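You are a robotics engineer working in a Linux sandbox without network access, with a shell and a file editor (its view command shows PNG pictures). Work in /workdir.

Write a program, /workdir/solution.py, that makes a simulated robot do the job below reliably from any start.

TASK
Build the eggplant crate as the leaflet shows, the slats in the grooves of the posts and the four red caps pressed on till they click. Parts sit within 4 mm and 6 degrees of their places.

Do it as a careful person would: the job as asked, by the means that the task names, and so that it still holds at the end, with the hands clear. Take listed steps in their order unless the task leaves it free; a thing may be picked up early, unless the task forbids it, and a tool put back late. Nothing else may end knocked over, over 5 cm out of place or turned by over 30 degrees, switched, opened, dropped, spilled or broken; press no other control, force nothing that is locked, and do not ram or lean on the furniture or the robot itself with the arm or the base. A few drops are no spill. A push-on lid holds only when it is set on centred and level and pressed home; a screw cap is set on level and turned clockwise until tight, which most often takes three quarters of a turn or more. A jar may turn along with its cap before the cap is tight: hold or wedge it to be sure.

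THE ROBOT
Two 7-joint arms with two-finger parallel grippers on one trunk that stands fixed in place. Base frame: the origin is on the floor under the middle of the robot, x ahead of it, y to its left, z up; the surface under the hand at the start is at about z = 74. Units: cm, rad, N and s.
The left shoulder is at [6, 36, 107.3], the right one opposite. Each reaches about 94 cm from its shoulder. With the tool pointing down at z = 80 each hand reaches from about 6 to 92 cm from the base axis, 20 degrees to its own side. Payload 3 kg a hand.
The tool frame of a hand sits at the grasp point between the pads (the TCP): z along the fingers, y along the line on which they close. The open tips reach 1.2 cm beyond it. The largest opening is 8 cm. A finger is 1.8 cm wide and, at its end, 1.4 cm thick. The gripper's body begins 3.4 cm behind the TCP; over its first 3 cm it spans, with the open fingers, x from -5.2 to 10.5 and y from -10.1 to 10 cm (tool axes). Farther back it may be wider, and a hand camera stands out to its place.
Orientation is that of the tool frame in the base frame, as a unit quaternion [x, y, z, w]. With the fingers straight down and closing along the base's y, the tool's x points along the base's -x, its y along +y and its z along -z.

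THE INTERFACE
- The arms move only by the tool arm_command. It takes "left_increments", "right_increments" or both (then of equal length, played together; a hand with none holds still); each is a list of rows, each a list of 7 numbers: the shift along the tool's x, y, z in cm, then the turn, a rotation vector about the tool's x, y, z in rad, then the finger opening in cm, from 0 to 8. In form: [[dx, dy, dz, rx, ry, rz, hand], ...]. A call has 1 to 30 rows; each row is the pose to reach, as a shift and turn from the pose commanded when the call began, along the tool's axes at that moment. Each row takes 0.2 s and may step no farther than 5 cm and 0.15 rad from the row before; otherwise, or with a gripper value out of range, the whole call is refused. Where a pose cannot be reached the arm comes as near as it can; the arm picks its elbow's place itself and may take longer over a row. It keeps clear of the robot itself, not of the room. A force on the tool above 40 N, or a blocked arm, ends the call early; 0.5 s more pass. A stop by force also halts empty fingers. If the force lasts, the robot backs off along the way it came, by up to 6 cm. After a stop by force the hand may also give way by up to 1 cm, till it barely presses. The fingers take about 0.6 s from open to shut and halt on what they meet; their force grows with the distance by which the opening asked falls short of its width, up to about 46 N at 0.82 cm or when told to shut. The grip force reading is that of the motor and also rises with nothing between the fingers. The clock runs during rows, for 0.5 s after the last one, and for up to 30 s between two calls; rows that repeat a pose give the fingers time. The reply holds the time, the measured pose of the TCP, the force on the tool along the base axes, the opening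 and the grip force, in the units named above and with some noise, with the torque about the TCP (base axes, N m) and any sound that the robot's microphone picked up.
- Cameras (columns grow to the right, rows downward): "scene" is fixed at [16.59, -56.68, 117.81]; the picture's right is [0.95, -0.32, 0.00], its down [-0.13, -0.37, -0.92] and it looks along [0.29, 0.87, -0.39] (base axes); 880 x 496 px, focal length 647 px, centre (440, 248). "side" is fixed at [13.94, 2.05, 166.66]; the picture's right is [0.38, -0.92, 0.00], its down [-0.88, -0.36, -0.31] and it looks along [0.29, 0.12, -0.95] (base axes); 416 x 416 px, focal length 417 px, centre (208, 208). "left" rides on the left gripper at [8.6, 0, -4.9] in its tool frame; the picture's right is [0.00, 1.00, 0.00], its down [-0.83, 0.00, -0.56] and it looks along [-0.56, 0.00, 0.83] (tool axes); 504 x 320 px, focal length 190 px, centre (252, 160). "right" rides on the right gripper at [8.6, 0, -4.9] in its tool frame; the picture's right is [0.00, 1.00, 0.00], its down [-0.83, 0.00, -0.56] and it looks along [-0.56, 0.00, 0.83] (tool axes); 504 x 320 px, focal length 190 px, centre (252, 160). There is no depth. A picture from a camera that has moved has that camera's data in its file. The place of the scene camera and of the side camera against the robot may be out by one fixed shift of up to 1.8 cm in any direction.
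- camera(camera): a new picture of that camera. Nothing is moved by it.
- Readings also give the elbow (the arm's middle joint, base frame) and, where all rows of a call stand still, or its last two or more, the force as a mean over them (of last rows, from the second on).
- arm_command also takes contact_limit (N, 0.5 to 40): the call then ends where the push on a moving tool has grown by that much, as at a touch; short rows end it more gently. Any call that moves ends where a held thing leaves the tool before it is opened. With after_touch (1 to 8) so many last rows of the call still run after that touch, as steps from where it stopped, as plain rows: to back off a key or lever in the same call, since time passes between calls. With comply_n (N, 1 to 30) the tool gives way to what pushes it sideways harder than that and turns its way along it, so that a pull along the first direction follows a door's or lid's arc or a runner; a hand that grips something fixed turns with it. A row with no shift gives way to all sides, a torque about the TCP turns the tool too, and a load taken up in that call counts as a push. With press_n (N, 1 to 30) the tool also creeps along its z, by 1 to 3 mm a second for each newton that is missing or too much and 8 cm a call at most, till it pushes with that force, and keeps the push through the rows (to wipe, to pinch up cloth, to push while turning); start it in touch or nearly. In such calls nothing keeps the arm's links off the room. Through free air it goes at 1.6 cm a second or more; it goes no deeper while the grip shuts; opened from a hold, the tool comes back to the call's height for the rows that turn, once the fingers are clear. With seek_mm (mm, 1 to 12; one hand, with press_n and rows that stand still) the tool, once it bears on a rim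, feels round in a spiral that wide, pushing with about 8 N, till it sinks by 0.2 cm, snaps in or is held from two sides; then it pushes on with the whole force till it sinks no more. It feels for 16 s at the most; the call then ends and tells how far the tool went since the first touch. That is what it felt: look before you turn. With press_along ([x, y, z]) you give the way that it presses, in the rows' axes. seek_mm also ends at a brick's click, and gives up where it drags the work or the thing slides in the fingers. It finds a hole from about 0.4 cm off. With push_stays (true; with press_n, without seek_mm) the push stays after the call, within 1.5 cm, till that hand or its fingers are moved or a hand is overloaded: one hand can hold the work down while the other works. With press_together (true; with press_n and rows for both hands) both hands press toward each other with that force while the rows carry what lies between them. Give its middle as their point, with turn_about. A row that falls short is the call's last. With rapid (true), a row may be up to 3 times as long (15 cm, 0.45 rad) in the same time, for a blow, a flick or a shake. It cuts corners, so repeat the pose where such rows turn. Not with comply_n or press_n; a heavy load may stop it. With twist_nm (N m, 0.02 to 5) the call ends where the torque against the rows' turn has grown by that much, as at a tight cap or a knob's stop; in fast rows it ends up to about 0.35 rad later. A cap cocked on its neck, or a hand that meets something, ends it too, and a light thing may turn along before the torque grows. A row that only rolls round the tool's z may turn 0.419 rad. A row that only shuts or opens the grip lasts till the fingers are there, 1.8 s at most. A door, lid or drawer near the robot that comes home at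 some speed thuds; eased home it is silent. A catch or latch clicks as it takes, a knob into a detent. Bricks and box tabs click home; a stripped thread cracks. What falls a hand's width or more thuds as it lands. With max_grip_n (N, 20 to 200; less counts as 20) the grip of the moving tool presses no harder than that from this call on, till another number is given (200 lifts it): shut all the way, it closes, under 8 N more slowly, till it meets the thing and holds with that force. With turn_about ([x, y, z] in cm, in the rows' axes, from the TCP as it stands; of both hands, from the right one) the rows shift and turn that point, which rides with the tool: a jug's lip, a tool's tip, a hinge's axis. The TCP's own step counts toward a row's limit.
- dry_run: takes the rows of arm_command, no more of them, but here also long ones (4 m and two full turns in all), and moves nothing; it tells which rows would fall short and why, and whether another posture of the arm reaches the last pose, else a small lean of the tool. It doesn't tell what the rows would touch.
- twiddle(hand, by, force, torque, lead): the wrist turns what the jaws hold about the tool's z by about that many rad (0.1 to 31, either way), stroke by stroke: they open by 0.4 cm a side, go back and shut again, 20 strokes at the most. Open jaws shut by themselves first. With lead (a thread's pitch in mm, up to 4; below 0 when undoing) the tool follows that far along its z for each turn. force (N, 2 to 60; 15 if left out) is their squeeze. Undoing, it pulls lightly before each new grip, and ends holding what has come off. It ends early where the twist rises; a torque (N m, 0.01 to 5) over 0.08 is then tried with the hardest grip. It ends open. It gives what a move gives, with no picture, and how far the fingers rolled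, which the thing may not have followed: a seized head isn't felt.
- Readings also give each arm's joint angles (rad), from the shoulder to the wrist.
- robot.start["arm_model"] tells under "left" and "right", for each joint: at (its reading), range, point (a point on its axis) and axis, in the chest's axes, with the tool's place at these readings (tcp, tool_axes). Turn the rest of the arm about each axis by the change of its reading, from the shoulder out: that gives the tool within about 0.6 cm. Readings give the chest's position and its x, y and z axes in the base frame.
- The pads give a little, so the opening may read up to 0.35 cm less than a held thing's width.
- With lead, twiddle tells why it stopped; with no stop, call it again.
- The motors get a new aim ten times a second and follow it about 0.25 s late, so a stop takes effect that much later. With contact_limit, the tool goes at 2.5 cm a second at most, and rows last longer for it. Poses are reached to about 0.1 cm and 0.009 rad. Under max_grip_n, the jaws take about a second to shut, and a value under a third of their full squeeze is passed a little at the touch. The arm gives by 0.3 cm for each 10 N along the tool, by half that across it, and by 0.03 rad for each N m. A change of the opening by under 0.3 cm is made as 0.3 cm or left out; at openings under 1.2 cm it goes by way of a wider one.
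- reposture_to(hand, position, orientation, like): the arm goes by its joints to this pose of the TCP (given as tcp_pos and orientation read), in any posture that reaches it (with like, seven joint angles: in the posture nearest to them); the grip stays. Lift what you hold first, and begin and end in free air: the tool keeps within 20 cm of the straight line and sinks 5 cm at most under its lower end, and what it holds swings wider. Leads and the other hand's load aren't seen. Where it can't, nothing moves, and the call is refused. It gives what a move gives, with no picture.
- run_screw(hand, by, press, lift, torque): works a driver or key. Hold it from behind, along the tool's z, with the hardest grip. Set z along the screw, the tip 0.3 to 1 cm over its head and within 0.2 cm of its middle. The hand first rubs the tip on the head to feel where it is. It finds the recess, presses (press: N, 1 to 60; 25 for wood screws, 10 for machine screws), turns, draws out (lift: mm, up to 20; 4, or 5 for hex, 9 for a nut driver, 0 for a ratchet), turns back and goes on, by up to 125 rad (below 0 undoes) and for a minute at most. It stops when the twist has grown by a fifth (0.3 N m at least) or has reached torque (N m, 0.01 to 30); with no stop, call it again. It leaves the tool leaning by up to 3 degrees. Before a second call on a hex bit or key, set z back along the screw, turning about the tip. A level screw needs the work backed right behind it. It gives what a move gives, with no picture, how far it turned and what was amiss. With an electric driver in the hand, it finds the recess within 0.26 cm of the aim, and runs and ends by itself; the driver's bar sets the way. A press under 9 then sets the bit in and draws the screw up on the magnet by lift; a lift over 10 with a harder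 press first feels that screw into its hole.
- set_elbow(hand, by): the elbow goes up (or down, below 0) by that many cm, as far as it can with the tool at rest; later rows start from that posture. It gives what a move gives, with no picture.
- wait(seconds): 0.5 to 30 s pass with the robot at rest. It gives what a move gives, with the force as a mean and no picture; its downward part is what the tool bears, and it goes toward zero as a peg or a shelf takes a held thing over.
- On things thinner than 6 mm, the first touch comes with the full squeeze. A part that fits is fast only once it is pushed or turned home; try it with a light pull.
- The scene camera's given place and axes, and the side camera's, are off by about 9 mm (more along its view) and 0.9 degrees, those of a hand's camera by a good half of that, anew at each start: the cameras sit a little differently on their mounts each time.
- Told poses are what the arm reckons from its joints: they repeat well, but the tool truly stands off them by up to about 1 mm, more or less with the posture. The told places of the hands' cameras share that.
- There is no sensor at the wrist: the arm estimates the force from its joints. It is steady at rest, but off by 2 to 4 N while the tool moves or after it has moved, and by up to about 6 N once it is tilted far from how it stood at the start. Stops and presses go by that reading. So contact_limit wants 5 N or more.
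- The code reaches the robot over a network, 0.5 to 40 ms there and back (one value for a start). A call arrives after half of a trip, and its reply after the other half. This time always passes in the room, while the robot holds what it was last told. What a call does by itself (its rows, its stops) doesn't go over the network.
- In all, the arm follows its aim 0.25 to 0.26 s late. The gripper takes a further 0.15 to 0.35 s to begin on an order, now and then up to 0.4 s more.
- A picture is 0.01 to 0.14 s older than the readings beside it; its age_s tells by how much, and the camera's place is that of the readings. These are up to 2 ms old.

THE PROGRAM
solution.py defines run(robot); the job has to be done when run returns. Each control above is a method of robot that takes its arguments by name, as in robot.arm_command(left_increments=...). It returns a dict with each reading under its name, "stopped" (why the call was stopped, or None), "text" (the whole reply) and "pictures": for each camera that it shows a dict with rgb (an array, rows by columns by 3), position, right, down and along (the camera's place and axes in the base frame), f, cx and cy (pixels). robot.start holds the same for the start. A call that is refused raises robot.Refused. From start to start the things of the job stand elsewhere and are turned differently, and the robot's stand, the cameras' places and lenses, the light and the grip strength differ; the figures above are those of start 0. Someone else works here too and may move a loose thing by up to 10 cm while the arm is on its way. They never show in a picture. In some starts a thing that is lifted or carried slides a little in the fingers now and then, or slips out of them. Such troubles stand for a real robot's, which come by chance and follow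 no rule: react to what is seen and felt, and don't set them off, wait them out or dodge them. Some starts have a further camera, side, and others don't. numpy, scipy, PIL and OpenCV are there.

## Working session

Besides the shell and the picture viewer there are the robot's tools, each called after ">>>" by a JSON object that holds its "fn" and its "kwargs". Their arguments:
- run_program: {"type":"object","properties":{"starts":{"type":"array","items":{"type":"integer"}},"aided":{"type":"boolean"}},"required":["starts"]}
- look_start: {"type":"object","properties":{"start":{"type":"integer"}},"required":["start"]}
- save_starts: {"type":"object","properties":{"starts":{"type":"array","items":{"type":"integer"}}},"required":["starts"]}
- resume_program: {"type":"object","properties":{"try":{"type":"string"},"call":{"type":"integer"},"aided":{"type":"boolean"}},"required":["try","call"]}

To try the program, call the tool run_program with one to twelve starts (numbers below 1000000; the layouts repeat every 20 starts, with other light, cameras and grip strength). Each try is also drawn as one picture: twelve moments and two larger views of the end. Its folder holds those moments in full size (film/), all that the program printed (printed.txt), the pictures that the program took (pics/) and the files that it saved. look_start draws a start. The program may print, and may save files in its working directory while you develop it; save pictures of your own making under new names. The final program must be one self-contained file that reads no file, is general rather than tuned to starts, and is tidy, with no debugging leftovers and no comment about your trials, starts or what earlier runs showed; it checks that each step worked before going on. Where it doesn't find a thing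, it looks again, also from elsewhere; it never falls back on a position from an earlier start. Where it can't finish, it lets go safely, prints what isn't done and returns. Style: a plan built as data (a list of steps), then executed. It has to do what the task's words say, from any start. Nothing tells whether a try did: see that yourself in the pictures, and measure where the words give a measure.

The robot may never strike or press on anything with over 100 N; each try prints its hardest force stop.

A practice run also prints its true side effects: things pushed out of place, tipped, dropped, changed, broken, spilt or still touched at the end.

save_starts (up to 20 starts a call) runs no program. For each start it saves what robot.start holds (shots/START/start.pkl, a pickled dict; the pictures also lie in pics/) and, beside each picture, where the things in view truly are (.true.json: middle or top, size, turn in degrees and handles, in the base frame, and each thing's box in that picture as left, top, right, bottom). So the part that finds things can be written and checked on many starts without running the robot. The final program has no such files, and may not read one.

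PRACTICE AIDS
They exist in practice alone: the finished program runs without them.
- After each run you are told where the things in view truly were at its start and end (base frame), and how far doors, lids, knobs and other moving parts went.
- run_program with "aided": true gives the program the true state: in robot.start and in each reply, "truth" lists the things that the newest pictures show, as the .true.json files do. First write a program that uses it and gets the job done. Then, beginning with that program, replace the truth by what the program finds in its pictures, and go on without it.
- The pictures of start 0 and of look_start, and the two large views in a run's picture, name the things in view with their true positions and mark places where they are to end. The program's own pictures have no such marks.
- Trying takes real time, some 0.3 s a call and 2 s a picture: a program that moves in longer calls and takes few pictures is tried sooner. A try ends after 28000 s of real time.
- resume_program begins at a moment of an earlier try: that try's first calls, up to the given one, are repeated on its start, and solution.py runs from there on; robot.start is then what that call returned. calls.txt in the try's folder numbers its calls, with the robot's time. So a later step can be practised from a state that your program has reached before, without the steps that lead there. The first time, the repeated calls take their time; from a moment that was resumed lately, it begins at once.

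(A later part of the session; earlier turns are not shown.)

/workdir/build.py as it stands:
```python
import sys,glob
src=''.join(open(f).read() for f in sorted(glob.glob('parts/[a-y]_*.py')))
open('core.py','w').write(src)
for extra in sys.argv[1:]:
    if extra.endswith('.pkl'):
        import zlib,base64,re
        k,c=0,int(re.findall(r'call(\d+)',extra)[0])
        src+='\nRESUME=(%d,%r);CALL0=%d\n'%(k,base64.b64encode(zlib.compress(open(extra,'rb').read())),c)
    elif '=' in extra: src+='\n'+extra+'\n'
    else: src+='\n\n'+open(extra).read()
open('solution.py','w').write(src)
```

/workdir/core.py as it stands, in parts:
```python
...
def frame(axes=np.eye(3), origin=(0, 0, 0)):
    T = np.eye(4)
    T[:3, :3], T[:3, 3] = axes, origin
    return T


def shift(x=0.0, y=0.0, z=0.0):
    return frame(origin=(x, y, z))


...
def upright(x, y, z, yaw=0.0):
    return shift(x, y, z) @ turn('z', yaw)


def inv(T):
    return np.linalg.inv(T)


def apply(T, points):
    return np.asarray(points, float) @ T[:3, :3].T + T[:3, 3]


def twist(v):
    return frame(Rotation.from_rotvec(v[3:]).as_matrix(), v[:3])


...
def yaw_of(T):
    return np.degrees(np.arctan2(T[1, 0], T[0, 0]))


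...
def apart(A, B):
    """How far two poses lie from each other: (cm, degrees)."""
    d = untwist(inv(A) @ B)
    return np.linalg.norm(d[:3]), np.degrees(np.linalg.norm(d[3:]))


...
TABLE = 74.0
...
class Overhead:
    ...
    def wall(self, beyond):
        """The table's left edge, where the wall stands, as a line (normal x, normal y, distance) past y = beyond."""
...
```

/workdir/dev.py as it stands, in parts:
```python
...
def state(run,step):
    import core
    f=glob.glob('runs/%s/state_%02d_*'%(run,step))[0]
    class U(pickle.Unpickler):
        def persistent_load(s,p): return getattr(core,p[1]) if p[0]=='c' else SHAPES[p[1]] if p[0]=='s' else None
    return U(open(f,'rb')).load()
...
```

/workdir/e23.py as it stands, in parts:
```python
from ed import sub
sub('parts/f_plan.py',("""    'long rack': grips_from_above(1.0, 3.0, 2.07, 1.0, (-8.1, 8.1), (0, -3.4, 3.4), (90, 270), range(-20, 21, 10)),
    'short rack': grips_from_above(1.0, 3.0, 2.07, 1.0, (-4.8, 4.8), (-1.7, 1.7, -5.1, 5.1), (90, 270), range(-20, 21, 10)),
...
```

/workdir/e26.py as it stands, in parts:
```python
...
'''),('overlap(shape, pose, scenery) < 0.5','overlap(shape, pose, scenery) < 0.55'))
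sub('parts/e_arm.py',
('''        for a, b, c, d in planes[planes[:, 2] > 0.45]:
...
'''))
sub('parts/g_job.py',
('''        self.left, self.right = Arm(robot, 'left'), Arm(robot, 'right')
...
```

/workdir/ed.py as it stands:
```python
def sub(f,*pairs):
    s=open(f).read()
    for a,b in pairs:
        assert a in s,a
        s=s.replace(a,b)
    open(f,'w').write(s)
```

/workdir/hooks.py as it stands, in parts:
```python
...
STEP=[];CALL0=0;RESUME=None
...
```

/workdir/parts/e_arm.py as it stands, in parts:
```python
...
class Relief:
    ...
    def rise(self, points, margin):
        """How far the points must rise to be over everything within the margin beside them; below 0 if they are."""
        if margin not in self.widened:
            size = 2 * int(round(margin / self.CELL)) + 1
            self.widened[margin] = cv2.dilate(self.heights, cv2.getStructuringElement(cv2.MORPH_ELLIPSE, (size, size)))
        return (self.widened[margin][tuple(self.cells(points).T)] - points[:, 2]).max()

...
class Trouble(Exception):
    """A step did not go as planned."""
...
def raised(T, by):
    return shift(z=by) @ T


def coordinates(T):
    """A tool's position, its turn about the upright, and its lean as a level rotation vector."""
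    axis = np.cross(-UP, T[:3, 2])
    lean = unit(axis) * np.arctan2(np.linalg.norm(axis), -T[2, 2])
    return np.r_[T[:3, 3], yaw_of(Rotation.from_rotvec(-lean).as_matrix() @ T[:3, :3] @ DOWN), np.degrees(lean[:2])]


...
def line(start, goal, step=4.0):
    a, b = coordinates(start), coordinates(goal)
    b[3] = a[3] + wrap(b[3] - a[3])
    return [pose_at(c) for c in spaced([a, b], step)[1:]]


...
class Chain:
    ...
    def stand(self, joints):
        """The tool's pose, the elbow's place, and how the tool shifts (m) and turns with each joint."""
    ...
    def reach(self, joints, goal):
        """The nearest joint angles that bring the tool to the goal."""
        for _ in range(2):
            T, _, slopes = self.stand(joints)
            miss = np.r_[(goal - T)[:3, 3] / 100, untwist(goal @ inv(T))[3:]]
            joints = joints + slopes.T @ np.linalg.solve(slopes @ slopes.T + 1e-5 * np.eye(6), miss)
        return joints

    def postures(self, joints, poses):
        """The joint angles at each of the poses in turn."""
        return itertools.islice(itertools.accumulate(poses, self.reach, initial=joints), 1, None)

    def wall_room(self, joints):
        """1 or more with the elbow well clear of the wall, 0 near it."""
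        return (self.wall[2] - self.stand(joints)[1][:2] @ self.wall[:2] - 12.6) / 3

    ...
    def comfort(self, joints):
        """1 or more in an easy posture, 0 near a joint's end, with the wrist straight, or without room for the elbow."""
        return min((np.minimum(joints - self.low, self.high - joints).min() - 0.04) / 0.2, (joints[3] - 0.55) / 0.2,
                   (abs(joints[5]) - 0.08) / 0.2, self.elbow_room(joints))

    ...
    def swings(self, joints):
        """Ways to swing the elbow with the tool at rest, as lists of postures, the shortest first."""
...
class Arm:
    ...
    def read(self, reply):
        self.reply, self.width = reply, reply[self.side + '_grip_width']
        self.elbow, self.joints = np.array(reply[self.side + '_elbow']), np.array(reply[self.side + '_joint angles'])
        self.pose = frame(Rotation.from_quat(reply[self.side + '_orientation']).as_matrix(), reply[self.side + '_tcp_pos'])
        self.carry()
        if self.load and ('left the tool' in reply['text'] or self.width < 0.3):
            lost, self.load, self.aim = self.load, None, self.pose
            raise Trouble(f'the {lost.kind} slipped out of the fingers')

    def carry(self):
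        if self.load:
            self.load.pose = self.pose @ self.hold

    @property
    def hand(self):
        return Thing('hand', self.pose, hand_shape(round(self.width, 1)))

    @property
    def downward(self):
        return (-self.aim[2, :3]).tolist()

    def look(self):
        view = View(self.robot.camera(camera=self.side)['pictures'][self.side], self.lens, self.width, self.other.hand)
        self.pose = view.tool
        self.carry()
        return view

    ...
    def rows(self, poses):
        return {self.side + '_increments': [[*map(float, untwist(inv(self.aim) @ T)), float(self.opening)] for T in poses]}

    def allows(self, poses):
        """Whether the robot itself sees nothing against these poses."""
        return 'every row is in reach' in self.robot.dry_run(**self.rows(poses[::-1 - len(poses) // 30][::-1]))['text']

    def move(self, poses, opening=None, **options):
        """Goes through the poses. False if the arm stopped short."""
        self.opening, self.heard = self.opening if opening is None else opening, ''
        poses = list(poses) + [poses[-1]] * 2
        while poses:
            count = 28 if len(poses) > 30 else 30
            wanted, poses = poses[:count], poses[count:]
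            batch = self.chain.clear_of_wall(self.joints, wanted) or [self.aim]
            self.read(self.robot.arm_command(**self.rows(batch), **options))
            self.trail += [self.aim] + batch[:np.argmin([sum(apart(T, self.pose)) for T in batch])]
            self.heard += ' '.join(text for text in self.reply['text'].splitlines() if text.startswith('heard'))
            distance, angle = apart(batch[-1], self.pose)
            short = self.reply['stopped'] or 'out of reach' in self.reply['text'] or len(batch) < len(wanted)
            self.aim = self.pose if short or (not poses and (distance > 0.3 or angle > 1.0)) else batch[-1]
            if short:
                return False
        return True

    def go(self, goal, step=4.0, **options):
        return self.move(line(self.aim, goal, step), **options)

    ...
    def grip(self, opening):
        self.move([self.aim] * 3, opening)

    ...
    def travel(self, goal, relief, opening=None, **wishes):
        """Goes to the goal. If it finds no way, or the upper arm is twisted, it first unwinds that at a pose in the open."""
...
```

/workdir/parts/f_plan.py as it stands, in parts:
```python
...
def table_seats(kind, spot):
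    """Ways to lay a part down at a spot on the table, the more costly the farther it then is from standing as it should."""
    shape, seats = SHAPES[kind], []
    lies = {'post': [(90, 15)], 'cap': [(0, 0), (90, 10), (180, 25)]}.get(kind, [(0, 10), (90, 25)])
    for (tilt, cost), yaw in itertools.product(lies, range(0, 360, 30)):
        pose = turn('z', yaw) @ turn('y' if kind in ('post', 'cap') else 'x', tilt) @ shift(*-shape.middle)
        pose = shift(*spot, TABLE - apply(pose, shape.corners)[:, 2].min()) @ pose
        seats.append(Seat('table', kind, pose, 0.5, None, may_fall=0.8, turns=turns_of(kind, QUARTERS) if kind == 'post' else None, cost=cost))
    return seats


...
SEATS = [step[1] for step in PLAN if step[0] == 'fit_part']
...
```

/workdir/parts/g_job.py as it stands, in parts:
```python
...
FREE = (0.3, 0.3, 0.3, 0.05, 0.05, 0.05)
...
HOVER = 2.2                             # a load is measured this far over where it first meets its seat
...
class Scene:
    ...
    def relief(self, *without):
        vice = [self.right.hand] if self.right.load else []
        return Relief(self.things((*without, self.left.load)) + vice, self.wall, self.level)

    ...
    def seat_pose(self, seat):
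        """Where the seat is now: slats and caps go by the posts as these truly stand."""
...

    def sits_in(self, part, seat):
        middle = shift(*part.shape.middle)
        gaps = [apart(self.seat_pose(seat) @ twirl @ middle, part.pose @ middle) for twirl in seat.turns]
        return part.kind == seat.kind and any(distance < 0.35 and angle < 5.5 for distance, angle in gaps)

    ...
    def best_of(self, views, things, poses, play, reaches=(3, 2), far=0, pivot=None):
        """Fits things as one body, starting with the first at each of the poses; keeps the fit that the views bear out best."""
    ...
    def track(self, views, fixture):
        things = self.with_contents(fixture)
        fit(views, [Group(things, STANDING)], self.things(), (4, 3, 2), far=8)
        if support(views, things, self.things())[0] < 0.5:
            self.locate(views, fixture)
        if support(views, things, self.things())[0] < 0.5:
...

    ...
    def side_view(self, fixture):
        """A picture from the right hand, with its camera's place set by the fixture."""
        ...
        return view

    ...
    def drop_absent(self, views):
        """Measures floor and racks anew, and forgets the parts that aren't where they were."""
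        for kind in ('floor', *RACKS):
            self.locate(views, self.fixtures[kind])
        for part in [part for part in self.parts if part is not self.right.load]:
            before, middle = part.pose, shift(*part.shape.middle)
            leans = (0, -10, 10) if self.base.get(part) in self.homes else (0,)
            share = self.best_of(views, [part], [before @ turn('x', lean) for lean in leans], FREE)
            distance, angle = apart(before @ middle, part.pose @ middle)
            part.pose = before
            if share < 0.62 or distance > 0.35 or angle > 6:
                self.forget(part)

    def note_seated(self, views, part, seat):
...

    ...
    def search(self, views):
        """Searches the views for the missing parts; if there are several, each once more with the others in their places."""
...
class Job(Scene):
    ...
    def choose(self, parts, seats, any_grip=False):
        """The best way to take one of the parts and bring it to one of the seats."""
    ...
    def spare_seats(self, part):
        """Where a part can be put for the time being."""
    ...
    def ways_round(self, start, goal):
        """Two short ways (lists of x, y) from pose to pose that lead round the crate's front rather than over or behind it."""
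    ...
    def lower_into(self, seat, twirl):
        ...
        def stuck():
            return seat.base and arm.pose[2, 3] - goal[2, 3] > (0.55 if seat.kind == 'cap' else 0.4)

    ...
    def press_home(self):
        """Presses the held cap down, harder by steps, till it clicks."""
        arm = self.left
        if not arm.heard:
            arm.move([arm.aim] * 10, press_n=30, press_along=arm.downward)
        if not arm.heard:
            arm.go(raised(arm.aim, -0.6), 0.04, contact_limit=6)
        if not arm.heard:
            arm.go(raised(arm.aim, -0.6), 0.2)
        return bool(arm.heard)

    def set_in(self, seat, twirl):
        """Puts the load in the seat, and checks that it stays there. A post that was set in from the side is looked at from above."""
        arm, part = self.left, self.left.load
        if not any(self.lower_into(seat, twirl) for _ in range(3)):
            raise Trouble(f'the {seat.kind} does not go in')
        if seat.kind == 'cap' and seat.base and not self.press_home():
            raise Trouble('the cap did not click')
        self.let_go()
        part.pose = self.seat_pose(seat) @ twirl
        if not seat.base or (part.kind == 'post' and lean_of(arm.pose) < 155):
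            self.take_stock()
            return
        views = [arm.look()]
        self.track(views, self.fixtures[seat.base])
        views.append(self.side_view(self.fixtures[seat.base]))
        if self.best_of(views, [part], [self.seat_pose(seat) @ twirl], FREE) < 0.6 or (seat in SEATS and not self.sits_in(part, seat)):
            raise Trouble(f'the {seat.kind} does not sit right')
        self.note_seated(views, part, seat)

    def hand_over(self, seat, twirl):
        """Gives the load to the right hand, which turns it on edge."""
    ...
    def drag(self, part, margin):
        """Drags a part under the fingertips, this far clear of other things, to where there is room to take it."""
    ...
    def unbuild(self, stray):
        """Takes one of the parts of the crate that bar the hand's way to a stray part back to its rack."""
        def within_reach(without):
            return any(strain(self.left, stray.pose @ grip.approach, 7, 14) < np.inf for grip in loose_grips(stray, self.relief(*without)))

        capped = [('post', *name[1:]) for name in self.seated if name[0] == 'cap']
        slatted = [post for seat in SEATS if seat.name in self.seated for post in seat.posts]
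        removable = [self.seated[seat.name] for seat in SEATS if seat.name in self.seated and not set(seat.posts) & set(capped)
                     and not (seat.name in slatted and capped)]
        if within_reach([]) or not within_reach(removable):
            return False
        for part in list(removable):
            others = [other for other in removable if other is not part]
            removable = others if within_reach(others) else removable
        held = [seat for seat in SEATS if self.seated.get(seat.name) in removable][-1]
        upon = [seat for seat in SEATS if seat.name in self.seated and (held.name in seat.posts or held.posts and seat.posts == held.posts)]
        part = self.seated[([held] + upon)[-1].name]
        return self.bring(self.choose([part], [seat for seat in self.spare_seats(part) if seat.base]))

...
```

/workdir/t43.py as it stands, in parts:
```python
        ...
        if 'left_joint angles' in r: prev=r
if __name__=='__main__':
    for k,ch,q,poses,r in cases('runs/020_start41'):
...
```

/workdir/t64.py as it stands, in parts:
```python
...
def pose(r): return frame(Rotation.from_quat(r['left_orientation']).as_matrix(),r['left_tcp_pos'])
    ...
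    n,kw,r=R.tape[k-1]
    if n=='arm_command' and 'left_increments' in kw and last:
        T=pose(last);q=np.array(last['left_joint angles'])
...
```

```bash
cd /workdir && cat runs/02[4-7]*/log.txt 2>/dev/null | grep -o "heard[^|]*" | cut -c1-60 | sort | uniq -c | sort -rn | head; grep -B2 -A2 "press_n': 30" runs/027_start100/log.txt runs/027_start101/log.txt | cut -c1-330 | sed 's/runs.027_start//; s/.press_along.: \[[^]]*\]//' | head -48
```

```text
     72 heard: snap
      1 heard: thud, thud, thud, thud
      1 heard: thud, thud
100/log.txt-  #334 l (60.89 7.79 87.46|2.6 18.1 -0.3) err [0.03, -0.04, 0.03] w 3.04 F [1.97, 3.71, 2.1] ey 25  
100/log.txt-  #335 l (60.85 7.87 86.56|2.6 18.5 -0.1) err [0.0, -0.03, 0.16] w 3.04 F [0.19, 0.71, 4.66] ey 24 {'contact_limit': 9} 
100/log.txt:  #336 l (61.10 7.74 86.41|2.7 18.3 -0.0) err [0.25, -0.16, 0.01] w 3.04 F [-3.32, 1.29, 27.23] ey 24 {'press_n': 30, } heard: snap
100/log.txt-  #337 l (61.18 7.76 86.36|2.7 18.5 -0.0) err [0.08, 0.02, -0.05] w 4.23 F [0.31, 1.03, 2.23] ey 24  
100/log.txt-  #338 l (60.89 7.89 91.07|2.7 18.5 -0.0) err [-0.21, 0.15, -1.34] w 4.23 F [0.44, 2.64, 0.56] ey 25  
--
100/log.txt-  #357 l (48.71 7.07 87.53|-86.3 25.5 0.0) err [0.04, 0.03, -0.07] w 3.04 F [2.52, -0.65, 0.56] ey 24  
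100/log.txt-  #358 l (48.58 7.05 86.56|-86.4 25.0 -0.0) err [0.02, -0.06, 0.05] w 3.04 F [3.13, -0.51, 3.91] ey 24 {'contact_limit': 9} 
100/log.txt:  #359 l (48.68 6.90 86.45|-86.3 25.2 0.0) err [0.12, -0.21, -0.06] w 3.04 F [1.0, 3.56, 27.55] ey 24 {'press_n': 30, } heard: snap
100/log.txt-  #360 l (48.64 6.92 86.45|-86.3 25.2 -0.2) err [0.08, -0.19, -0.06] w 4.23 F [3.01, 0.07, 0.27] ey 24  
100/log.txt-  #361 l (48.55 7.13 91.23|-86.3 25.2 0.0) err [-0.01, 0.02, -1.28] w 4.23 F [2.62, 0.33, 1.46] ey 26  
--
100/log.txt-  #383 l (59.74 26.72 87.54|3.0 29.8 -0.3) err [-0.07, -0.03, 0.07] w 3.04 F [0.68, 3.16, 1.29] ey 30  
100/log.txt-  #384 l (59.81 26.85 86.57|3.1 30.2 -0.1) err [-0.01, -0.02, 0.18] w 3.04 F [0.83, 2.96, 5.88] ey 30 {'contact_limit': 9} 
100/log.txt:  #385 l (60.01 26.83 86.45|3.1 30.1 -0.1) err [0.19, -0.04, 0.06] w 3.04 F [-2.81, 4.37, 27.36] ey 30 {'press_n': 30, } heard: snap
100/log.txt-  #386 l (60.03 26.82 86.47|3.1 30.3 -0.1) err [0.21, -0.05, 0.08] w 4.23 F [1.19, 3.39, 0.47] ey 30  
100/log.txt-  #387 l (59.74 26.88 91.19|3.1 30.3 -0.1) err [-0.08, 0.0, -1.2] w 4.23 F [1.46, 4.39, 0.57] ey 31  
--
100/log.txt-  #401 l (47.59 26.03 87.46|-86.3 45.0 0.0) err [0.07, 0.05, -0.04] w 3.06 F [2.59, 0.47, 0.44] ey 28  
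100/log.txt-  #402 l (47.45 26.02 86.59|-86.3 45.0 0.0) err [0.06, 0.0, 0.17] w 3.06 F [1.47, 0.63, 6.57] ey 28 {'contact_limit': 9} 
100/log.txt:  #403 l (47.51 25.88 86.47|-86.5 45.2 -0.2) err [0.12, -0.14, 0.05] w 3.04 F [-2.0, 3.03, 28.15] ey 28 {'press_n': 30, } heard: snap
100/log.txt-  #404 l (47.48 25.86 86.48|-86.4 45.1 -0.3) err [0.09, -0.16, 0.06] w 4.15 F [0.76, 1.36, 1.32] ey 28  
100/log.txt-  #405 l (47.43 26.03 91.50|-86.4 45.2 -0.3) err [0.04, 0.01, -0.92] w 4.15 F [2.73, 1.27, 0.5] ey 30  
--
101/log.txt-  #685 l (57.13 4.96 87.34|1.0 3.2 0.0) err [-0.05, -0.02, 0.09] w 3.02 F [-0.44, 0.66, 1.22] ey 28  
101/log.txt-  #686 l (57.19 4.96 86.45|0.5 3.6 0.0) err [0.05, -0.06, 0.28] w 3.02 F [-0.63, 1.73, 6.54] ey 28 {'contact_limit': 9} 
101/log.txt:  #687 l (57.35 4.90 86.29|0.5 3.1 -0.1) err [0.21, -0.12, 0.12] w 3.02 F [-4.76, 4.14, 26.73] ey 28 {'press_n': 30, } heard: snap
101/log.txt-  #688 l (57.36 4.94 86.30|0.5 3.4 0.0) err [0.22, -0.08, 0.13] w 4.24 F [-0.59, -0.08, 0.92] ey 28  
101/log.txt-  #689 l (57.13 4.99 90.79|0.5 3.4 0.0) err [-0.01, -0.02, -1.38] w 4.24 F [-2.11, 0.51, 0.85] ey 29  
--
101/log.txt-  #708 l (44.64 4.70 87.31|1.4 9.1 -0.2) err [-0.05, -0.03, 0.0] w 3.05 F [-0.86, 0.28, 0.32] ey 29  
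101/log.txt-  #709 l (44.74 4.69 86.42|1.4 9.1 -0.2) err [0.09, -0.07, 0.18] w 3.05 F [-0.92, 1.38, 5.11] ey 29 {'contact_limit': 9} 
101/log.txt:  #710 l (44.89 4.62 86.28|1.4 9.1 -0.0) err [0.24, -0.14, 0.04] w 3.05 F [-5.15, 3.8, 27.8] ey 29 {'press_n': 30, } heard: snap
101/log.txt-  #711 l (44.90 4.63 86.29|1.4 9.2 0.1) err [0.25, -0.13, 0.05] w 4.24 F [-0.88, 0.65, 1.06] ey 29  
101/log.txt-  #712 l (44.62 4.71 91.03|1.4 9.2 0.1) err [-0.03, -0.03, -1.21] w 4.24 F [-1.97, 1.64, -0.95] ey 30  
--
101/log.txt-  #727 l (56.74 23.99 87.66|-88.1 35.0 0.2) err [-0.01, 0.01, -0.09] w 3.05 F [0.47, -2.29, 2.72] ey 31  
101/log.txt-  #728 l (56.75 23.96 86.65|-89.1 35.2 -0.3) err [0.03, 0.02, -0.07] w 3.05 F [-0.09, -1.91, 2.2] ey 32 {'contact_limit': 9} 
101/log.txt:  #729 l (56.88 23.84 86.51|-88.8 35.3 -0.1) err [0.16, -0.1, -0.21] w 3.05 F [-2.41, 1.23, 26.91] ey 32 {'press_n': 30, } heard: snap
101/log.txt-  #730 l (56.94 23.87 86.47|-88.8 35.3 -0.1) err [0.22, -0.07, -0.25] w 4.24 F [0.79, -1.38, 2.68] ey 32  
101/log.txt-  #731 l (56.70 23.91 91.35|-88.8 35.3 -0.1) err [-0.24, 0.04, -1.12] w 4.24 F [0.29, -2.63, 1.56] ey 32  
--
101/log.txt-  #744 l (44.38 23.68 87.40|-88.5 30.2 0.1) err [-0.0, 0.01, 0.04] w 3.05 F [-0.6, -2.05, 1.77] ey 32  
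101/log.txt-  #745 l (44.43 23.67 86.56|-88.4 30.2 0.1) err [0.06, 0.02, 0.19] w 3.05 F [-0.6, -1.61, 6.98] ey 32 {'contact_limit': 9} 
101/log.txt:  #746 l (44.55 23.57 86.46|-88.3 30.5 0.1) err [0.18, -0.08, 0.09] w 3.05 F [-2.53, 2.27, 28.04] ey 32 {'press_n': 30, } heard: snap
101/log.txt-  #747 l (44.52 23.58 86.48|-88.3 30.5 0.1) err [0.15, -0.07, 0.11] w 4.16 F [-0.36, -1.07, 1.71] ey 32  
101/log.txt-  #748 l (44.36 23.66 91.49|-88.3 30.5 0.1) err [-0.0, 0.01, -0.88] w 4.16 F [0.12, -1.28, 0.68] ey 32  
```

```bash
cd /workdir && python - <<'E'
from ed import sub
sub('parts/f_plan.py',("'cap': [(0, 0), (90, 10), (180, 25)]","'cap': [(0, 6), (90, 16), (180, 31)]"))
sub('parts/e_arm.py',
("""    @property
    def downward(self):""","""    @property
    def clicked(self):
        return 'snap' in self.heard or 'click' in self.heard

    @property
    def downward(self):"""))
sub('parts/g_job.py',
("""    def sits_in(self, part, seat):""",'''    def upon(self, seat):
        """The filled seats whose parts are held by the part in this seat, or lie on it."""
        later = [other for other in SEATS[SEATS.index(seat) + 1:] if other.name in self.seated and other.posts]
        return [other for other in later if seat.name in other.posts or set(other.posts) <= set(seat.posts)]

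    def pinned(self, part):
        """Whether a part can't have left its seat: it is a cap that has clicked, or another part keeps it there."""
        return any(self.seated.get(seat.name) is part and (part.kind == 'cap' or self.upon(seat)) for seat in SEATS)

    def sits_in(self, part, seat):'''),
("""        for part in [part for part in self.parts if part is not self.right.load]:
            before, middle = part.pose, shift(*part.shape.middle)
""","""        for part in sorted(self.parts, key=lambda part: -part.pose[2, 3]):
            if part is self.right.load or self.pinned(part):
                continue
            before, middle = part.pose, shift(*part.shape.middle)
"""),
("""            if share < 0.62 or distance > 0.35 or angle > 6:""","""            if share < (0.5 if part in self.seated.values() else 0.62) or distance > 0.35 or angle > 6:"""),
("""            return seat.base and arm.pose[2, 3]""","""            return seat.base and not arm.clicked and arm.pose[2, 3]"""),
("""        if not arm.heard:
            arm.move([arm.aim] * 10, press_n=30, press_along=arm.downward)
        if not arm.heard:
            arm.go(raised(arm.aim, -0.6), 0.04, contact_limit=6)
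        if not arm.heard:
            arm.go(raised(arm.aim, -0.6), 0.2)
        return bool(arm.heard)
""","""        if not arm.clicked:
            arm.move([arm.aim] * 10, press_n=30, press_along=arm.downward)
        if not arm.clicked:
            arm.go(raised(arm.aim, -0.6), 0.04, contact_limit=6)
        if not arm.clicked:
            arm.go(raised(arm.aim, -0.6), 0.2)
        return arm.clicked
"""),
("""        views = [arm.look()]
        self.track(views, self.fixtures[seat.base])
        views.append(self.side_view(self.fixtures[seat.base]))
        if self.best_of(views, [part], [self.seat_pose(seat) @ twirl], FREE) < 0.6 or (seat in SEATS and not self.sits_in(part, seat)):
            raise Trouble(f'the {seat.kind} does not sit right')
        self.note_seated(views, part, seat)
""","""        views = [arm.look()]
        if part.kind != 'cap':
            self.track(views, self.fixtures[seat.base])
            views.append(self.side_view(self.fixtures[seat.base]))
            if self.best_of(views, [part], [self.seat_pose(seat) @ twirl], FREE) < 0.6 or (seat in SEATS and not self.sits_in(part, seat)):
                raise Trouble(f'the {seat.kind} does not sit right')
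        self.note_seated(views, part, seat)
"""),
("""        upon = [seat for seat in SEATS if seat.name in self.seated and (held.name in seat.posts or held.posts and seat.posts == held.posts)]
        part = self.seated[([held] + upon)[-1].name]
""","""        part = self.seated[[held, *self.upon(held)][-1].name]
"""))
E
cat smoke.py | head -60; cat t48.py | head -30; grep -n "heard" hooks.py | head
```

```text
from replay import *
m,j=replay(sys.argv[1],int(sys.argv[2]),'solution.py')
from dev import *
import sys
j=stock(sys.argv[1],int(sys.argv[2]));j.edge=getattr(j,'edge',44);j.homes={j.fixtures[k]:j.fixtures[k].pose for k in('long rack','short rack')};j.misses=[]
class Stop(Exception): pass
def travel(goal,*a,**k): print('travel',np.round(coordinates(goal),1)); raise Stop
j.left.travel=travel;j.right.retrace=lambda:None
for p in j.parts:
    if j.astray(p) and (p.kind!='cap' or lean_of(p.pose)>20):
        print(p.kind,P(p.pose));t=time.time()
        print(show(j,j.choose([p],j.spare_seats(p),True)),'%.1f'%(time.time()-t))
        for name,f in (('drag',lambda:j.drag(p,0.5)),('unbuild',lambda:j.unbuild(p)),('pull',lambda:j.pull_away(p)),('drag0',lambda:j.drag(p,0))):
            t=time.time()
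            try: print(name,f(),end=' ')
            except Stop:
                tb=sys.exc_info()[2]
                while tb:
                    L=tb.tb_frame.f_locals;fn=tb.tb_frame.f_code.co_name
                    if fn=='drag': print(name,[T[:2,3].round(1).tolist() for T in L['way']],end=' ')
                    if fn=='slide': print(name,L['thing'].kind,D(inv(L['thing'].pose)@L['goal']),end=' ')
                    tb=tb.tb_next
            print('%.1fs'%(time.time()-t))
```

```bash
cd /workdir && cat t66.py | head -40; cat dev.py | head -70
```

```text
import glob,re,numpy as np,collections
S=collections.defaultdict(list)
for f in sorted(glob.glob('runs/02[0-7]_*/log.txt')):
    L=open(f).read().split('\n');i=0
    while i<len(L):
        if L[i].strip().startswith('best post rack') and any(x.strip().startswith('best long rack') for x in L[max(0,i-5):i]) and i>150:
            i+=1;n=0
            while i<len(L) and L[i].strip().startswith('best') and n<17:
                m=re.match(r'\s*best (.*?) \((.*?)\) d \[(.*?)\] (\S+)',L[i]);p=[float(x) for x in m.group(2).replace('|',' ').split()];d=[float(x) for x in m.group(3).replace('|',' ').split()]
                k=m.group(1);z=p[2];cls=None
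                if 'slat' in k and abs(z-75.8)<0.25: cls='lower '+k
                elif 'slat' in k and abs(z-80.2)<0.25: cls='upper '+k
                elif k=='divider' and abs(z-75.8)<0.25: cls=k
                elif k=='post' and abs(z-75.8)<0.09: cls=k
                elif k=='cap' and abs(z-84.7)<0.25: cls=k
                if cls and np.linalg.norm(d[:3])<1: S[cls].append((float(m.group(4)),f[5:17],i,max(np.abs(d[3:]))))
                i+=1;n+=1
        i+=1
for k,v in S.items():
    v.sort();print(k,len(v),np.percentile([x[0] for x in v],[1,5,25,50]).round(2),[x[:2] for x in v[:6]],'ang',np.percentile([x[3] for x in v],[95,99,100]).round(1))
from core import *
import pickle,glob,time
def overlay(view, things, zoom=3, crop=None, scenery=None):
    im = cv2.resize(view.rgb, None, fx=zoom, fy=zoom, interpolation=cv2.INTER_CUBIC).clip(0, 255).astype(np.uint8)
    for t in things:
        e=Edges(view,t,scenery or things)
        for p, oo in zip(e.pixels, e.outline):
            u = ((p + 0.5) * zoom - 0.5) * 16
            cv2.circle(im, (int(u[0]), int(u[1])), 10, (255, 0, 255) if oo else (0, 255, 255), -1, cv2.LINE_AA, 4)
    if crop is not None:
        x0,y0,x1,y1=[int(c*zoom) for c in crop]; im=im[max(y0,0):y1,max(x0,0):x1]
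    return im
def save(im,name='v/a.png'): cv2.imwrite(name, np.clip(im,0,255).astype(np.uint8)[..., ::-1])
def tile(ims,cols):
    h=max(i.shape[0] for i in ims);w=max(i.shape[1] for i in ims)
    ims=[np.pad(i,((0,h-i.shape[0]),(0,w-i.shape[1]),(0,0))) for i in ims]
    ims+=[ims[0]*0]*(-len(ims)%cols)
    return np.vstack([np.hstack(ims[k:k+cols]) for k in range(0,len(ims),cols)])
def edge_report(views,things,scenery,minn=15,key=None):
    acc={}
    for v in views:
      for t in things:
        m=Edges(v,t,scenery).search(3)
        if len(m.index)<3: continue
        M=inv(v.pose)@t.pose;p=t.shape.points[m.index];q=apply(M,p);n=m.normals
        b=(v.focal/q[:,2:]*np.c_[n,-(n*q[:,:2]).sum(1)/q[:,2]])@M[:3,:3]
        for e in np.unique(t.shape.edge[m.index]):
            s=t.shape.edge[m.index]==e
            A=acc.setdefault((t.kind,e),[t.shape,[],[],[]]);A[1].append(b[s]);A[2].append(m.offset[s]);A[3].append(m.weight[s])
    for (kind,e),(sh,b,r,w) in acc.items():
        b,r,w=np.vstack(b),np.concatenate(r),np.concatenate(w)
        if w.sum()<minn: continue
        x=np.zeros(3)
        for c in (2,1,0.6,0.6,0.6):
            ww=w/(1+((r-b@x)/c)**2)**2
            H=b.T@(b*ww[:,None]);x=np.linalg.solve(H+np.eye(3)*30,b.T@(ww*r))
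        sd=np.sqrt(np.diag(np.linalg.inv(H+np.eye(3)*30)))
        P=sh.points[sh.edge==e];mid=P.mean(0);ax=np.argmax(abs(sh.tangents[sh.edge==e][0]))
        if key and not key(mid,ax,x): continue
        print(kind,' '.join('%s=%.2f%+.2f%s'%('xyz'[a],mid[a],x[a],'?' if sd[a]>0.03 else '') if a!=ax else '(%.1f)'%mid[a] for a in range(3)),'n',int(w.sum()))

import json
from PIL import Image
import os
class Run:
    def __init__(s,d):
        s.d=d=(glob.glob('runs/'+d)+glob.glob('runs/'+d+'*'))[0];s.start,s.tape=pickle.load(open(d+'/tape.pkl','rb'))
        s.snaps=pickle.load(open(d+'/snaps.pkl','rb')) if os.path.exists(d+'/snaps.pkl') else {}
        files=sorted((f for f in glob.glob(d+'/pics/*.png') if not os.path.basename(f).startswith('000_')),key=lambda f:int(os.path.basename(f).split('_')[0]))
        s.calls=[k+1 for k,t in enumerate(s.tape) if t[0]=='camera'];s.files=dict(zip(s.calls,files[-len(s.calls):]))
    def view(s,k,lens=None):
        n=s.snaps.get(k,{});side=s.tape[k-1][1]['camera']
        p=dict(s.tape[k-1][2]['pictures'][side]);p['rgb']=np.array(Image.open(s.files[k]).convert('RGB'))
        if lens is None: lens=Lens();lens.error=n.get('lens',np.eye(4))
        v=View(p,lens,n.get('width',8),Thing('hand',n['other'][0],hand_shape(round(n['other'][1],1))) if 'other' in n else None);v.truth=s.tape[k-1][2].get('truth');v.things=[Thing(*t) for t in n.get('things',[])]
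        v.load=v.things[n['load']] if n.get('load') is not None else None;v.hold=n.get('hold');v.k=k
        return v
def P(T):
    return '(%.2f %.2f %.2f|%.1f %.1f %.1f)'%(*T[:3,3],*Rotation.from_matrix(T[:3,:3]).as_euler('ZYX',degrees=True))
def D(T):
    d=untwist(T);return '[%.2f %.2f %.2f|%.1f %.1f %.1f]'%(*d[:3],*np.degrees(d[3:]))
class _Rob:
    def __init__(s,start): s.start=start
def state(run,step):
    import core
    f=glob.glob('runs/%s/state_%02d_*'%(run,step))[0]
    class U(pickle.Unpickler):
        def persistent_load(s,p): return getattr(core,p[1]) if p[0]=='c' else SHAPES[p[1]] if p[0]=='s' else None
    return U(open(f,'rb')).load()
def stock(run,call):
```

```bash
cd /workdir && python build.py >/dev/null && cat > t67.py <<'E'
from dev import *
import re,collections
seen={}
for d in sorted(glob.glob('runs/02[0-7]_start*')):
    s=int(re.search(r'start(\d+)',d).group(1))
    try: j=state(d[5:],1)
    except Exception as e: continue
    seen.setdefault(s%20,[]).append((s,j))
for k in sorted(seen):
    s,j=seen[k][-1]
    print(k,s,'wall %.0f edge %.0f'%(j.wall[2],getattr(j,'edge',0)),'floor',j.fixtures['floor'].pose[:2,3].round().astype(int).tolist(),'caps',[p.pose[:2,3].round().astype(int).tolist() for p in j.parts if p.kind=='cap'],'prack',j.fixtures['post rack'].pose[:2,3].round().astype(int).tolist())
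E
python t67.py 2>&1 | tail -24; grep -h "OFF corner cap" runs/02[0-7]*/log.txt | grep -o "OFF corner cap [^;]*" | head -30
```

```text
0 100 wall 53 edge 25 floor [54, 17] caps [[30, 19], [30, 35], [31, 11], [51, 1]] prack [36, 15]
1 101 wall 53 edge 25 floor [51, 14] caps [[29, 20], [34, 33], [35, -13], [36, -5]] prack [37, 16]
2 102 wall 58 edge 30 floor [56, 22] caps [[34, 8], [36, -4], [36, 2], [36, 45]] prack [42, 21]
3 103 wall 58 edge 30 floor [58, 21] caps [[34, 25], [36, 40], [36, 4], [39, -3]] prack [43, 22]
4 104 wall 53 edge 25 floor [51, 14] caps [[29, 5], [36, 44], [37, 37], [38, -11]] prack [37, 14]
5 105 wall 58 edge 30 floor [53, 20] caps [[32, 14], [33, 23], [38, 49], [44, -9]] prack [40, 20]
6 106 wall 53 edge 25 floor [53, 15] caps [[29, 15], [30, -5], [31, -19], [34, 36]] prack [38, 16]
7 107 wall 53 edge 25 floor [52, 19] caps [[28, 29], [31, 35], [33, -7], [32, 48]] prack [37, 16]
8 108 wall 53 edge 45 floor [73, 14] caps [[51, 7], [52, 37], [55, -1], [77, 48]] prack [56, 16]
9 109 wall 63 edge 40 floor [69, 25] caps [[42, 40], [44, 46], [45, 32], [74, 3]] prack [52, 25]
10 110 wall 53 edge 25 floor [49, 14] caps [[27, 14], [27, 6], [34, 43], [38, -9]] prack [37, 15]
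11 111 wall 58 edge 45 floor [68, 20] caps [[49, 14], [50, -5], [50, 34], [52, 40]] prack [55, 19]
12 92 wall 53 edge 25 floor [51, 17] caps [[29, 35], [31, 19], [32, -4], [33, 6]] prack [37, 16]
13 93 wall 63 edge 40 floor [65, 25] caps [[45, 36], [50, 12], [56, 58], [66, 5]] prack [52, 27]
14 74 wall 53 edge 40 floor [64, 16] caps [[42, 24], [43, -7], [44, 33], [49, -4]] prack [51, 15]
15 95 wall 63 edge 35 floor [62, 25] caps [[38, 41], [40, 3], [41, 48], [55, 58]] prack [47, 26]
16 76 wall 58 edge 40 floor [63, 19] caps [[43, -1], [43, 20], [45, 7], [50, 47]] prack [52, 21]
17 77 wall 53 edge 35 floor [59, 15] caps [[38, 10], [39, 31], [39, 43], [40, -3]] prack [46, 16]
18 98 wall 58 edge 40 floor [66, 19] caps [[45, 23], [45, 15], [46, 31], [72, 0]] prack [52, 21]
19 79 wall 53 edge 35 floor [60, 15] caps [[36, 18], [38, 12], [39, 29], [42, -5]] prack [47, 16]
OFF corner cap [31.2, 20.4, 75.0] d[-1.5, -2.2, -0.2] tilt 9
OFF corner cap [29.0, 14.7, 75.1] d[-0.0, 0.1, 0.4] tilt 13
OFF corner cap [37.4, 32.3, 75.5] d[-1.6, 1.8, -9.8] tilt 90
OFF corner cap [45.1, 32.3, 75.2] d[-1.6, 3.1, -4.0] tilt 0
OFF corner cap [36.3, 2.5, 74.8] d[2.1, -5.2, 0.0] tilt 0
OFF corner cap [49.9, 26.5, 75.5] d[3.3, -3.9, -9.8] tilt 90
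OFF corner cap [30.3, -13.8, 74.8] d[-0.7, 0.2, 0.0] tilt 0
OFF corner cap [32.6, 23.6, 75.2] d[-0.2, 1.0, -0.1] tilt 0
OFF corner cap [32.3, 24.6, 75.2] d[-0.5, 2.0, -0.1] tilt 0
OFF corner cap [31.9, 25.3, 75.2] d[-0.9, 2.7, -0.1] tilt 0
OFF corner cap [29.0, 14.7, 75.1] d[0.0, 0.0, 0.5] tilt 13
OFF corner cap [30.7, 19.4, 75.2] d[-0.7, 0.9, 0.0] tilt 0
OFF corner cap [31.0, 20.0, 75.2] d[-0.4, 1.5, 0.0] tilt 0
OFF corner cap [30.4, 20.6, 75.2] d[-1.0, 2.1, 0.0] tilt 0
OFF corner cap [29.8, 20.8, 75.2] d[-1.6, 2.3, 0.0] tilt 0
OFF corner cap [49.9, 13.2, 74.8] d[-0.4, 1.0, 0.0] tilt 0
OFF corner cap [41.4, -7.6, 74.8] d[2.3, -5.0, 0.0] tilt 0
OFF corner cap [27.3, 43.2, 74.8] d[-5.1, -4.8, 0.0] tilt 0
OFF corner cap [41.9, 6.1, 85.6] d[-2.0, 1.6, 0.1] tilt 0
OFF corner cap [56.1, 24.5, 88.0] d[1.0, 0.2, 2.5] tilt 1
```

```bash
cd /workdir && sed -n 70,90p dev.py; ls runs/027_start107/*.pkl | xargs -n1 basename | tr '\n' ' '; cat > t68.py <<'E'
"""kinematic coverage of cap places: t68.py RUN STEP N [seed] [x y]"""
from dev import *
import sys,copy,core
class Fake:
    Refused=type('R',(Exception,),{})
    def __init__(s,j): s.arms={'left':j.left,'right':j.right};s.q={k:a.joints.copy() for k,a in s.arms.items()};s.w={'left':8,'right':8};s.n=0;s.minroom=9
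    def reply(s,text=''):
        r=dict(text=text,stopped=None)
        for k,a in s.arms.items():
            T,e,_=a.chain.stand(s.q[k]);r.update({k+'_grip_width':max(s.w[k],3.06 if a.load else 0),k+'_elbow':e,k+'_joint angles':s.q[k],k+'_orientation':Rotation.from_matrix(T[:3,:3]).as_quat(),k+'_tcp_pos':T[:3,3]})
        return r
    def play(s,kw):
        k='left' if 'left_increments' in kw else 'right';a=s.arms[k];rows=kw[k+'_increments'];q=s.q[k];ok=True;prev=a.aim
        for r in rows:
            G=a.aim@twist(np.array(r[:6]))
            for T in line(prev,G):
                q=a.chain.reach(q,T)
                if (q<a.chain.low-0.02).any() or (q>a.chain.high+0.02).any() or sum(apart(a.chain.stand(q)[0],T))>1: ok=False
            prev=G
        return k,q,ok,rows[-1][6]
    def dry_run(s,**kw): return dict(text='every row is in reach' if s.play(kw)[2] else 'no')
    def arm_command(s,**kw):
        k,q,ok,w=s.play(kw);s.n+=1
        if ok: s.q[k]=q;s.w[k]=w
        return s.reply('' if ok else 'out of reach')
    def reposture_to(s,hand,position,orientation,like):
        a=s.arms[hand];q=np.array(like);G=frame(Rotation.from_quat(orientation).as_matrix(),position)
        for _ in range(4): q=a.chain.reach(q,G)
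        s.q[hand]=q;return s.reply()
def attempt(j,cap,seat,log):
    a=j.left
    for n in range(8):
        c=j.choose([cap],[seat]);how='direct'
        if not c.part: c=j.choose([cap],[seat]+j.spare_seats(cap),any_grip=True);how='fetch '+str(c.seat and c.seat.name)
        if not c.part:
            class Stop(Exception): pass
            def ts(): raise Stop
            j.take_stock=ts
            try: r=j.drag(cap,0.5) or j.drag(cap,0)
            except Stop: return 'drag after %d'%n
            except Trouble as e: log.append('drag:'+str(e)[-12:]);continue
            return 'NONE after %d'%n
        take=cap.pose@c.grip.approach
        try:
            j.misses.append(take);a.travel(raised(take,5),j.relief(),c.grip.opening,onward=5)
            if not a.go(take,0.5): raise Trouble('down')
            j.misses.pop()
        except Trouble as e: log.append((str(e)[-12:],np.round(coordinates(take)).astype(int).tolist()));a.go(raised(a.aim,3));continue
        a.hold=inv(c.grip.tool);a.load=cap;a.go(raised(a.aim,2.5))
        over=raised(j.seat_pose(c.seat)@c.twirl@inv(a.hold),c.seat.entry+HOVER)
        try: a.travel(over,j.relief(),ways=j.ways_round(a.aim,over),onward=c.seat.entry+HOVER)
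        except Trouble as e: return 'CARRY '+how+str(e)[-12:]
        return 'ok %s after %d'%(how,n)
    return 'MANY'
if __name__=='__main__':
    run,step,N=sys.argv[1],int(sys.argv[2]),int(sys.argv[3]);rng=np.random.default_rng(int(sys.argv[4]) if len(sys.argv)>4 else 0)
    for k in range(N):
        j=state(run,step);j.left.chain.wall=j.right.chain.wall=j.wall;j.level=TABLE;j.misses=[]
        f=Fake(j);j.left.robot=j.right.robot=f
        for a in (j.left,j.right): a.read(f.reply());a.aim=a.pose;a.trail=[]
        caps=[p for p in j.parts if p.kind=='cap' and p not in j.base];cap=max(caps,key=lambda p:p.pose[1,3]+rng.normal()*8)
        seat=[s for s in SEATS if s.kind=='cap'][rng.integers(2,4)]
        for _ in range(200):
            an=rng.uniform(0,6.28);xy=cap.pose[:2,3]+rng.uniform(0,10)*np.array([np.cos(an),np.sin(an)]) if len(sys.argv)<6 else np.array([float(sys.argv[5]),float(sys.argv[6])])
            T=upright(*xy,TABLE,rng.uniform(0,90));pts=apply(T,cap.shape.points)
            if j.relief(cap).rise(pts,0.5)<0.05 and xy[0]>j.edge+1.6 and j.wall[2]-xy[1]>3: break
        cap.pose=T;log=[];t=time.time();r=attempt(j,cap,seat,log)
        print(run[-3:],'wall %.0f'%j.wall[2],xy.round(1),round(yaw_of(T)),seat.name[1:],r,log[:3],'%.0fs'%(time.time()-t),flush=True)
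E
timeout 550 python t68.py 027_start107 15 20 2>&1 | cut -c1-220 | tail -24
```

```text
def stock(run,call):
    import core
    f='runs/%s/stock_call%d.pkl'%(run,call)
    class U(pickle.Unpickler):
        def persistent_load(s,p): return getattr(core,p[1]) if p[0]=='c' else SHAPES[p[1]] if p[0]=='s' else None
    j=U(open(f,'rb')).load();j.left.chain.wall=j.right.chain.wall=j.wall
    return j
def show(j,r):
    if not r.part: return 'NONE'
    return ' '.join(map(str,('%.1f'%r.cost,r.seat.name,r.seat.cost,'w%.1f'%r.grip.width,'firm' if r.grip.firm else 'rough',np.round(coordinates(r.part.pose@r.grip.approach)).astype(int).tolist(),np.round(coordinates(j.seat_pose(r.seat)@r.twirl@r.grip.tool)).astype(int).tolist())))
snaps.pkl state_00_call0.pkl state_01_call42.pkl state_02_call60.pkl state_03_call85.pkl state_04_call104.pkl state_05_call128.pkl state_06_call148.pkl state_07_call168.pkl state_08_call193.pkl state_09_call213.pkl state_10_call233.pkl state_11_call253.pkl state_12_call280.pkl state_13_call299.pkl state_14_call321.pkl state_15_call321.pkl state_16_call342.pkl state_17_call364.pkl state_18_call384.pkl state_20_call804.pkl stock_call408.pkl stock_call463.pkl stock_call504.pkl stock_call545.pkl stock_call587.pkl stock_call632.pkl stock_call708.pkl stock_call761.pkl stock_call801.pkl tape.pkl 107 wall 53 [41.  48.2] 3 (1, -1) ok direct after 0 [] 1s
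107 wall 53 [29.6 45.5] 90 (1, 1) ok fetch table after 0 [] 2s
107 wall 53 [35.7 46.6] 51 (1, 1) ok direct after 0 [] 0s
107 wall 53 [34.2 46.6] 56 (1, -1) ok fetch ('cap', 1, -1) after 0 [] 2s
107 wall 53 [29.9 35.4] 57 (1, 1) ok direct after 0 [] 1s
107 wall 53 [41.9 47.7] 41 (1, 1) ok direct after 0 [] 1s
107 wall 53 [30.8 34.6] 78 (1, -1) ok fetch table after 0 [] 3s
107 wall 53 [32.8 47.9] 66 (1, -1) ok fetch table after 0 [] 2s
107 wall 53 [32.8 47.5] 31 (1, -1) ok direct after 0 [] 1s
107 wall 53 [34.5 50.1] 53 (1, 1) NONE after 0 [] 4s
107 wall 53 [33.3 46.9] 37 (1, -1) ok direct after 0 [] 0s
107 wall 53 [32.5 48. ] 33 (1, -1) ok direct after 0 [] 0s
107 wall 53 [40.1 46.9] 28 (1, 1) ok direct after 0 [] 0s
107 wall 53 [29.8 36.3] 61 (1, 1) ok direct after 0 [] 1s
107 wall 53 [32.  48.4] 65 (1, -1) ok fetch table after 0 [] 2s
107 wall 53 [33.  48.6] 6 (1, -1) ok fetch ('cap', 1, -1) after 0 [] 1s
107 wall 53 [26.4 28.5] 73 (1, -1) ok direct after 0 [] 1s
107 wall 53 [27.1 29.1] 37 (1, 1) ok direct after 0 [] 1s
107 wall 53 [28.2 48.7] 38 (1, -1) ok direct after 0 [] 0s
107 wall 53 [39.3 49.8] 51 (1, 1) ok fetch table after 0 [] 1s
```

```bash
cd /workdir && cp core.py /tmp/core_snapshot.py && (for r in 107 104 110 105 100 101 106 102 109; do python t68.py 027_start$r 15 60 1; done > cov1.txt 2>&1 &) ; sleep 420; cut -c1-200 cov1.txt | grep -v "ok .* after 0 \[\]" | head -40; wc -l cov1.txt
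```

```text
107 wall 53 [27.3 47.7] 68 (1, -1) NONE after 0 [] 4s
107 wall 53 [34.  49.3] 26 (1, 1) NONE after 0 [] 2s
107 wall 53 [32.2 49. ] 67 (1, 1) NONE after 0 [] 3s
107 wall 53 [28.3 49.6] 57 (1, -1) NONE after 0 [] 2s
107 wall 53 [28.4 44. ] 24 (1, 1) NONE after 0 [] 2s
107 wall 53 [35.1 49.6] 23 (1, -1) NONE after 0 [] 2s
107 wall 53 [32.4 49.1] 39 (1, 1) NONE after 0 [] 3s
104 wall 53 [28.9 49.2] 58 (1, -1) NONE after 0 [] 3s
105 wall 58 [42.6 54.3] 25 (1, 1) CARRY fetch table no free way [] 2s
105 wall 58 [38.1 54.2] 69 (1, -1) CARRY direct no free way [] 2s
105 wall 58 [38.3 48.5] 27 (1, -1) ok fetch ('cap', 1, -1) after 3 [(' no free way', [38, 49, 76, -153, 21, -40]), (' no free way', [38, 49, 76, -145, 26, -37]), (' no free way', [38, 49, 76, -161, 15
105 wall 58 [36.6 51.2] 74 (1, 1) CARRY direct no free way [] 1s
105 wall 58 [38.2 48.4] 20 (1, 1) ok fetch ('cap', 1, 1) after 2 [(' no free way', [38, 48, 76, -160, 15, -42]), (' no free way', [38, 48, 76, -152, 21, -40])] 6s
105 wall 58 [35.7 50.8] 85 (1, 1) CARRY direct no free way [] 2s
440 cov1.txt
```

```bash
cd /workdir && sleep 60; cut -c1-200 cov1.txt | tail -n +441 | grep -v "ok .* after 0 \[\]" | head; cat > t69.py <<'E'
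from t68 import *
def setup(run,xy,yaw,step=15):
    j=state(run,step);j.left.chain.wall=j.right.chain.wall=j.wall;j.level=TABLE;j.misses=[]
    f=Fake(j);j.left.robot=j.right.robot=f
    for a in (j.left,j.right): a.read(f.reply());a.aim=a.pose;a.trail=[]
    cap=max([p for p in j.parts if p.kind=='cap' and p not in j.base],key=lambda p:p.pose[1,3]);cap.pose=upright(*xy,TABLE,yaw)
    return j,cap
if __name__=='__main__':
  for xy,yaw in (((38.1,54.2),69),((36.6,51.2),74),((42.6,54.3),25)):
    j,cap=setup('027_start105',xy,yaw);log=[];seat=[s for s in SEATS if s.kind=='cap'][3]
    print(attempt(j,cap,seat,log));a=j.left;c=a.chain
    print(coordinates(a.aim).round(),a.joints.round(2),'comfort %.2f wall %.2f'%(c.comfort(a.joints),c.wall_room(a.joints)),a.elbow.round(),'lim',np.minimum(a.joints-c.low,c.high-a.joints).round(2))
    for h in (2,5,10,15):
        *_,q=c.postures(a.joints,line(a.aim,raised(a.aim,h)));print(' ',h,q.round(2),'comfort %.2f wall %.2f'%(c.comfort(q),c.wall_room(q)))
    print([ (len(s),round(c.comfort([a.joints,*s][-1]),2)) for s in c.swings(a.joints)])
E
python t69.py 2>&1 | tail -30; python - <<'E'
import pickle
from dev import *
j=state('027_start105',15);print(j.left.chain.low.round(2),j.left.chain.high.round(2))
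E
```

```text
102 wall 58 [41.1 48.3] 23 (1, 1) ok fetch ('cap', 1, 1) after 3 [(' no free way', [41, 48, 76, -157, 18, -41]), (' no free way', [41, 48, 76, -149, 23, -38]), (' no free way', [41, 48, 76, -165, 12, 
109 wall 63 [48.1 53.8] 27 (1, -1) ok fetch table after 2 [(' no free way', [48, 54, 76, -153, 23, -45]), (' no free way', [48, 54, 76, -161, 16, -47])] 10s
CARRY direct no free way
[  38.   54.   78. -111.   42.  -16.] [ 1.43  1.38 -0.89  2.65  2.3   0.32 -3.38] comfort 0.80 wall 13.46 [ 17.   5. 108.] lim [1.43 0.35 1.97 0.39 0.56 0.89 0.27]
  2 [ 1.44  1.33 -0.94  2.69  2.25  0.31 -3.38] comfort 0.77 wall 13.45
  5 [ 1.47  1.25 -1.02  2.74  2.15  0.29 -3.38] comfort 0.74 wall 13.35
  10 [ 1.53  1.1  -1.18  2.82  1.95  0.22 -3.35] comfort 0.70 wall 12.91
  15 [ 1.64  0.9  -1.4   2.91  1.56  0.1  -3.15] comfort 0.11 wall 11.92
[(0, np.float64(0.8)), (1, np.float64(0.09))]
CARRY direct no free way
[  37.   51.   78. -106.   34.  -10.] [ 1.43  1.17 -0.94  2.73  2.04  0.35 -3.19] comfort 1.04 wall 13.11 [ 17.   6. 115.] lim [1.43 0.56 1.93 0.3  0.82 0.92 0.46]
  2 [ 1.45  1.11 -0.99  2.77  1.96  0.33 -3.17] comfort 1.04 wall 12.94
  5 [ 1.5   1.01 -1.09  2.83  1.82  0.28 -3.11] comfort 0.85 wall 12.57
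  10 [ 1.66  0.87 -1.34  2.94  1.43  0.24 -2.89] comfort 0.29 wall 11.87
  15 [ 1.88  0.98 -1.64  3.01  1.13  0.41 -2.72] comfort -0.66 wall 12.24
[(0, np.float64(1.04)), (1, np.float64(0.64)), (2, np.float64(0.14))]
CARRY fetch table no free way
[  43.   54.   78. -110.   47.  -17.] [ 1.38  1.44 -0.89  2.53  2.14  0.22 -3.21] comfort 0.68 wall 13.24 [ 19.   6. 106.] lim [1.49 0.29 1.97 0.5  0.72 0.79 0.44]
  2 [ 1.39  1.39 -0.94  2.57  2.09  0.21 -3.22] comfort 0.66 wall 13.26
  5 [ 1.4   1.31 -1.    2.62  2.01  0.2  -3.22] comfort 0.59 wall 13.22
  10 [ 1.44  1.16 -1.13  2.7   1.82  0.14 -3.18] comfort 0.31 wall 12.90
  15 [ 1.54  1.02 -1.31  2.8   1.45  0.1  -2.97] comfort 0.10 wall 12.45
[(0, np.float64(0.68)), (1, np.float64(0.17)), (1, np.float64(0.37))]
[-2.86 -1.73 -2.86  0.1  -2.86 -0.58 -3.65] [2.86 1.73 2.86 3.04 2.86 3.12 2.08]
```

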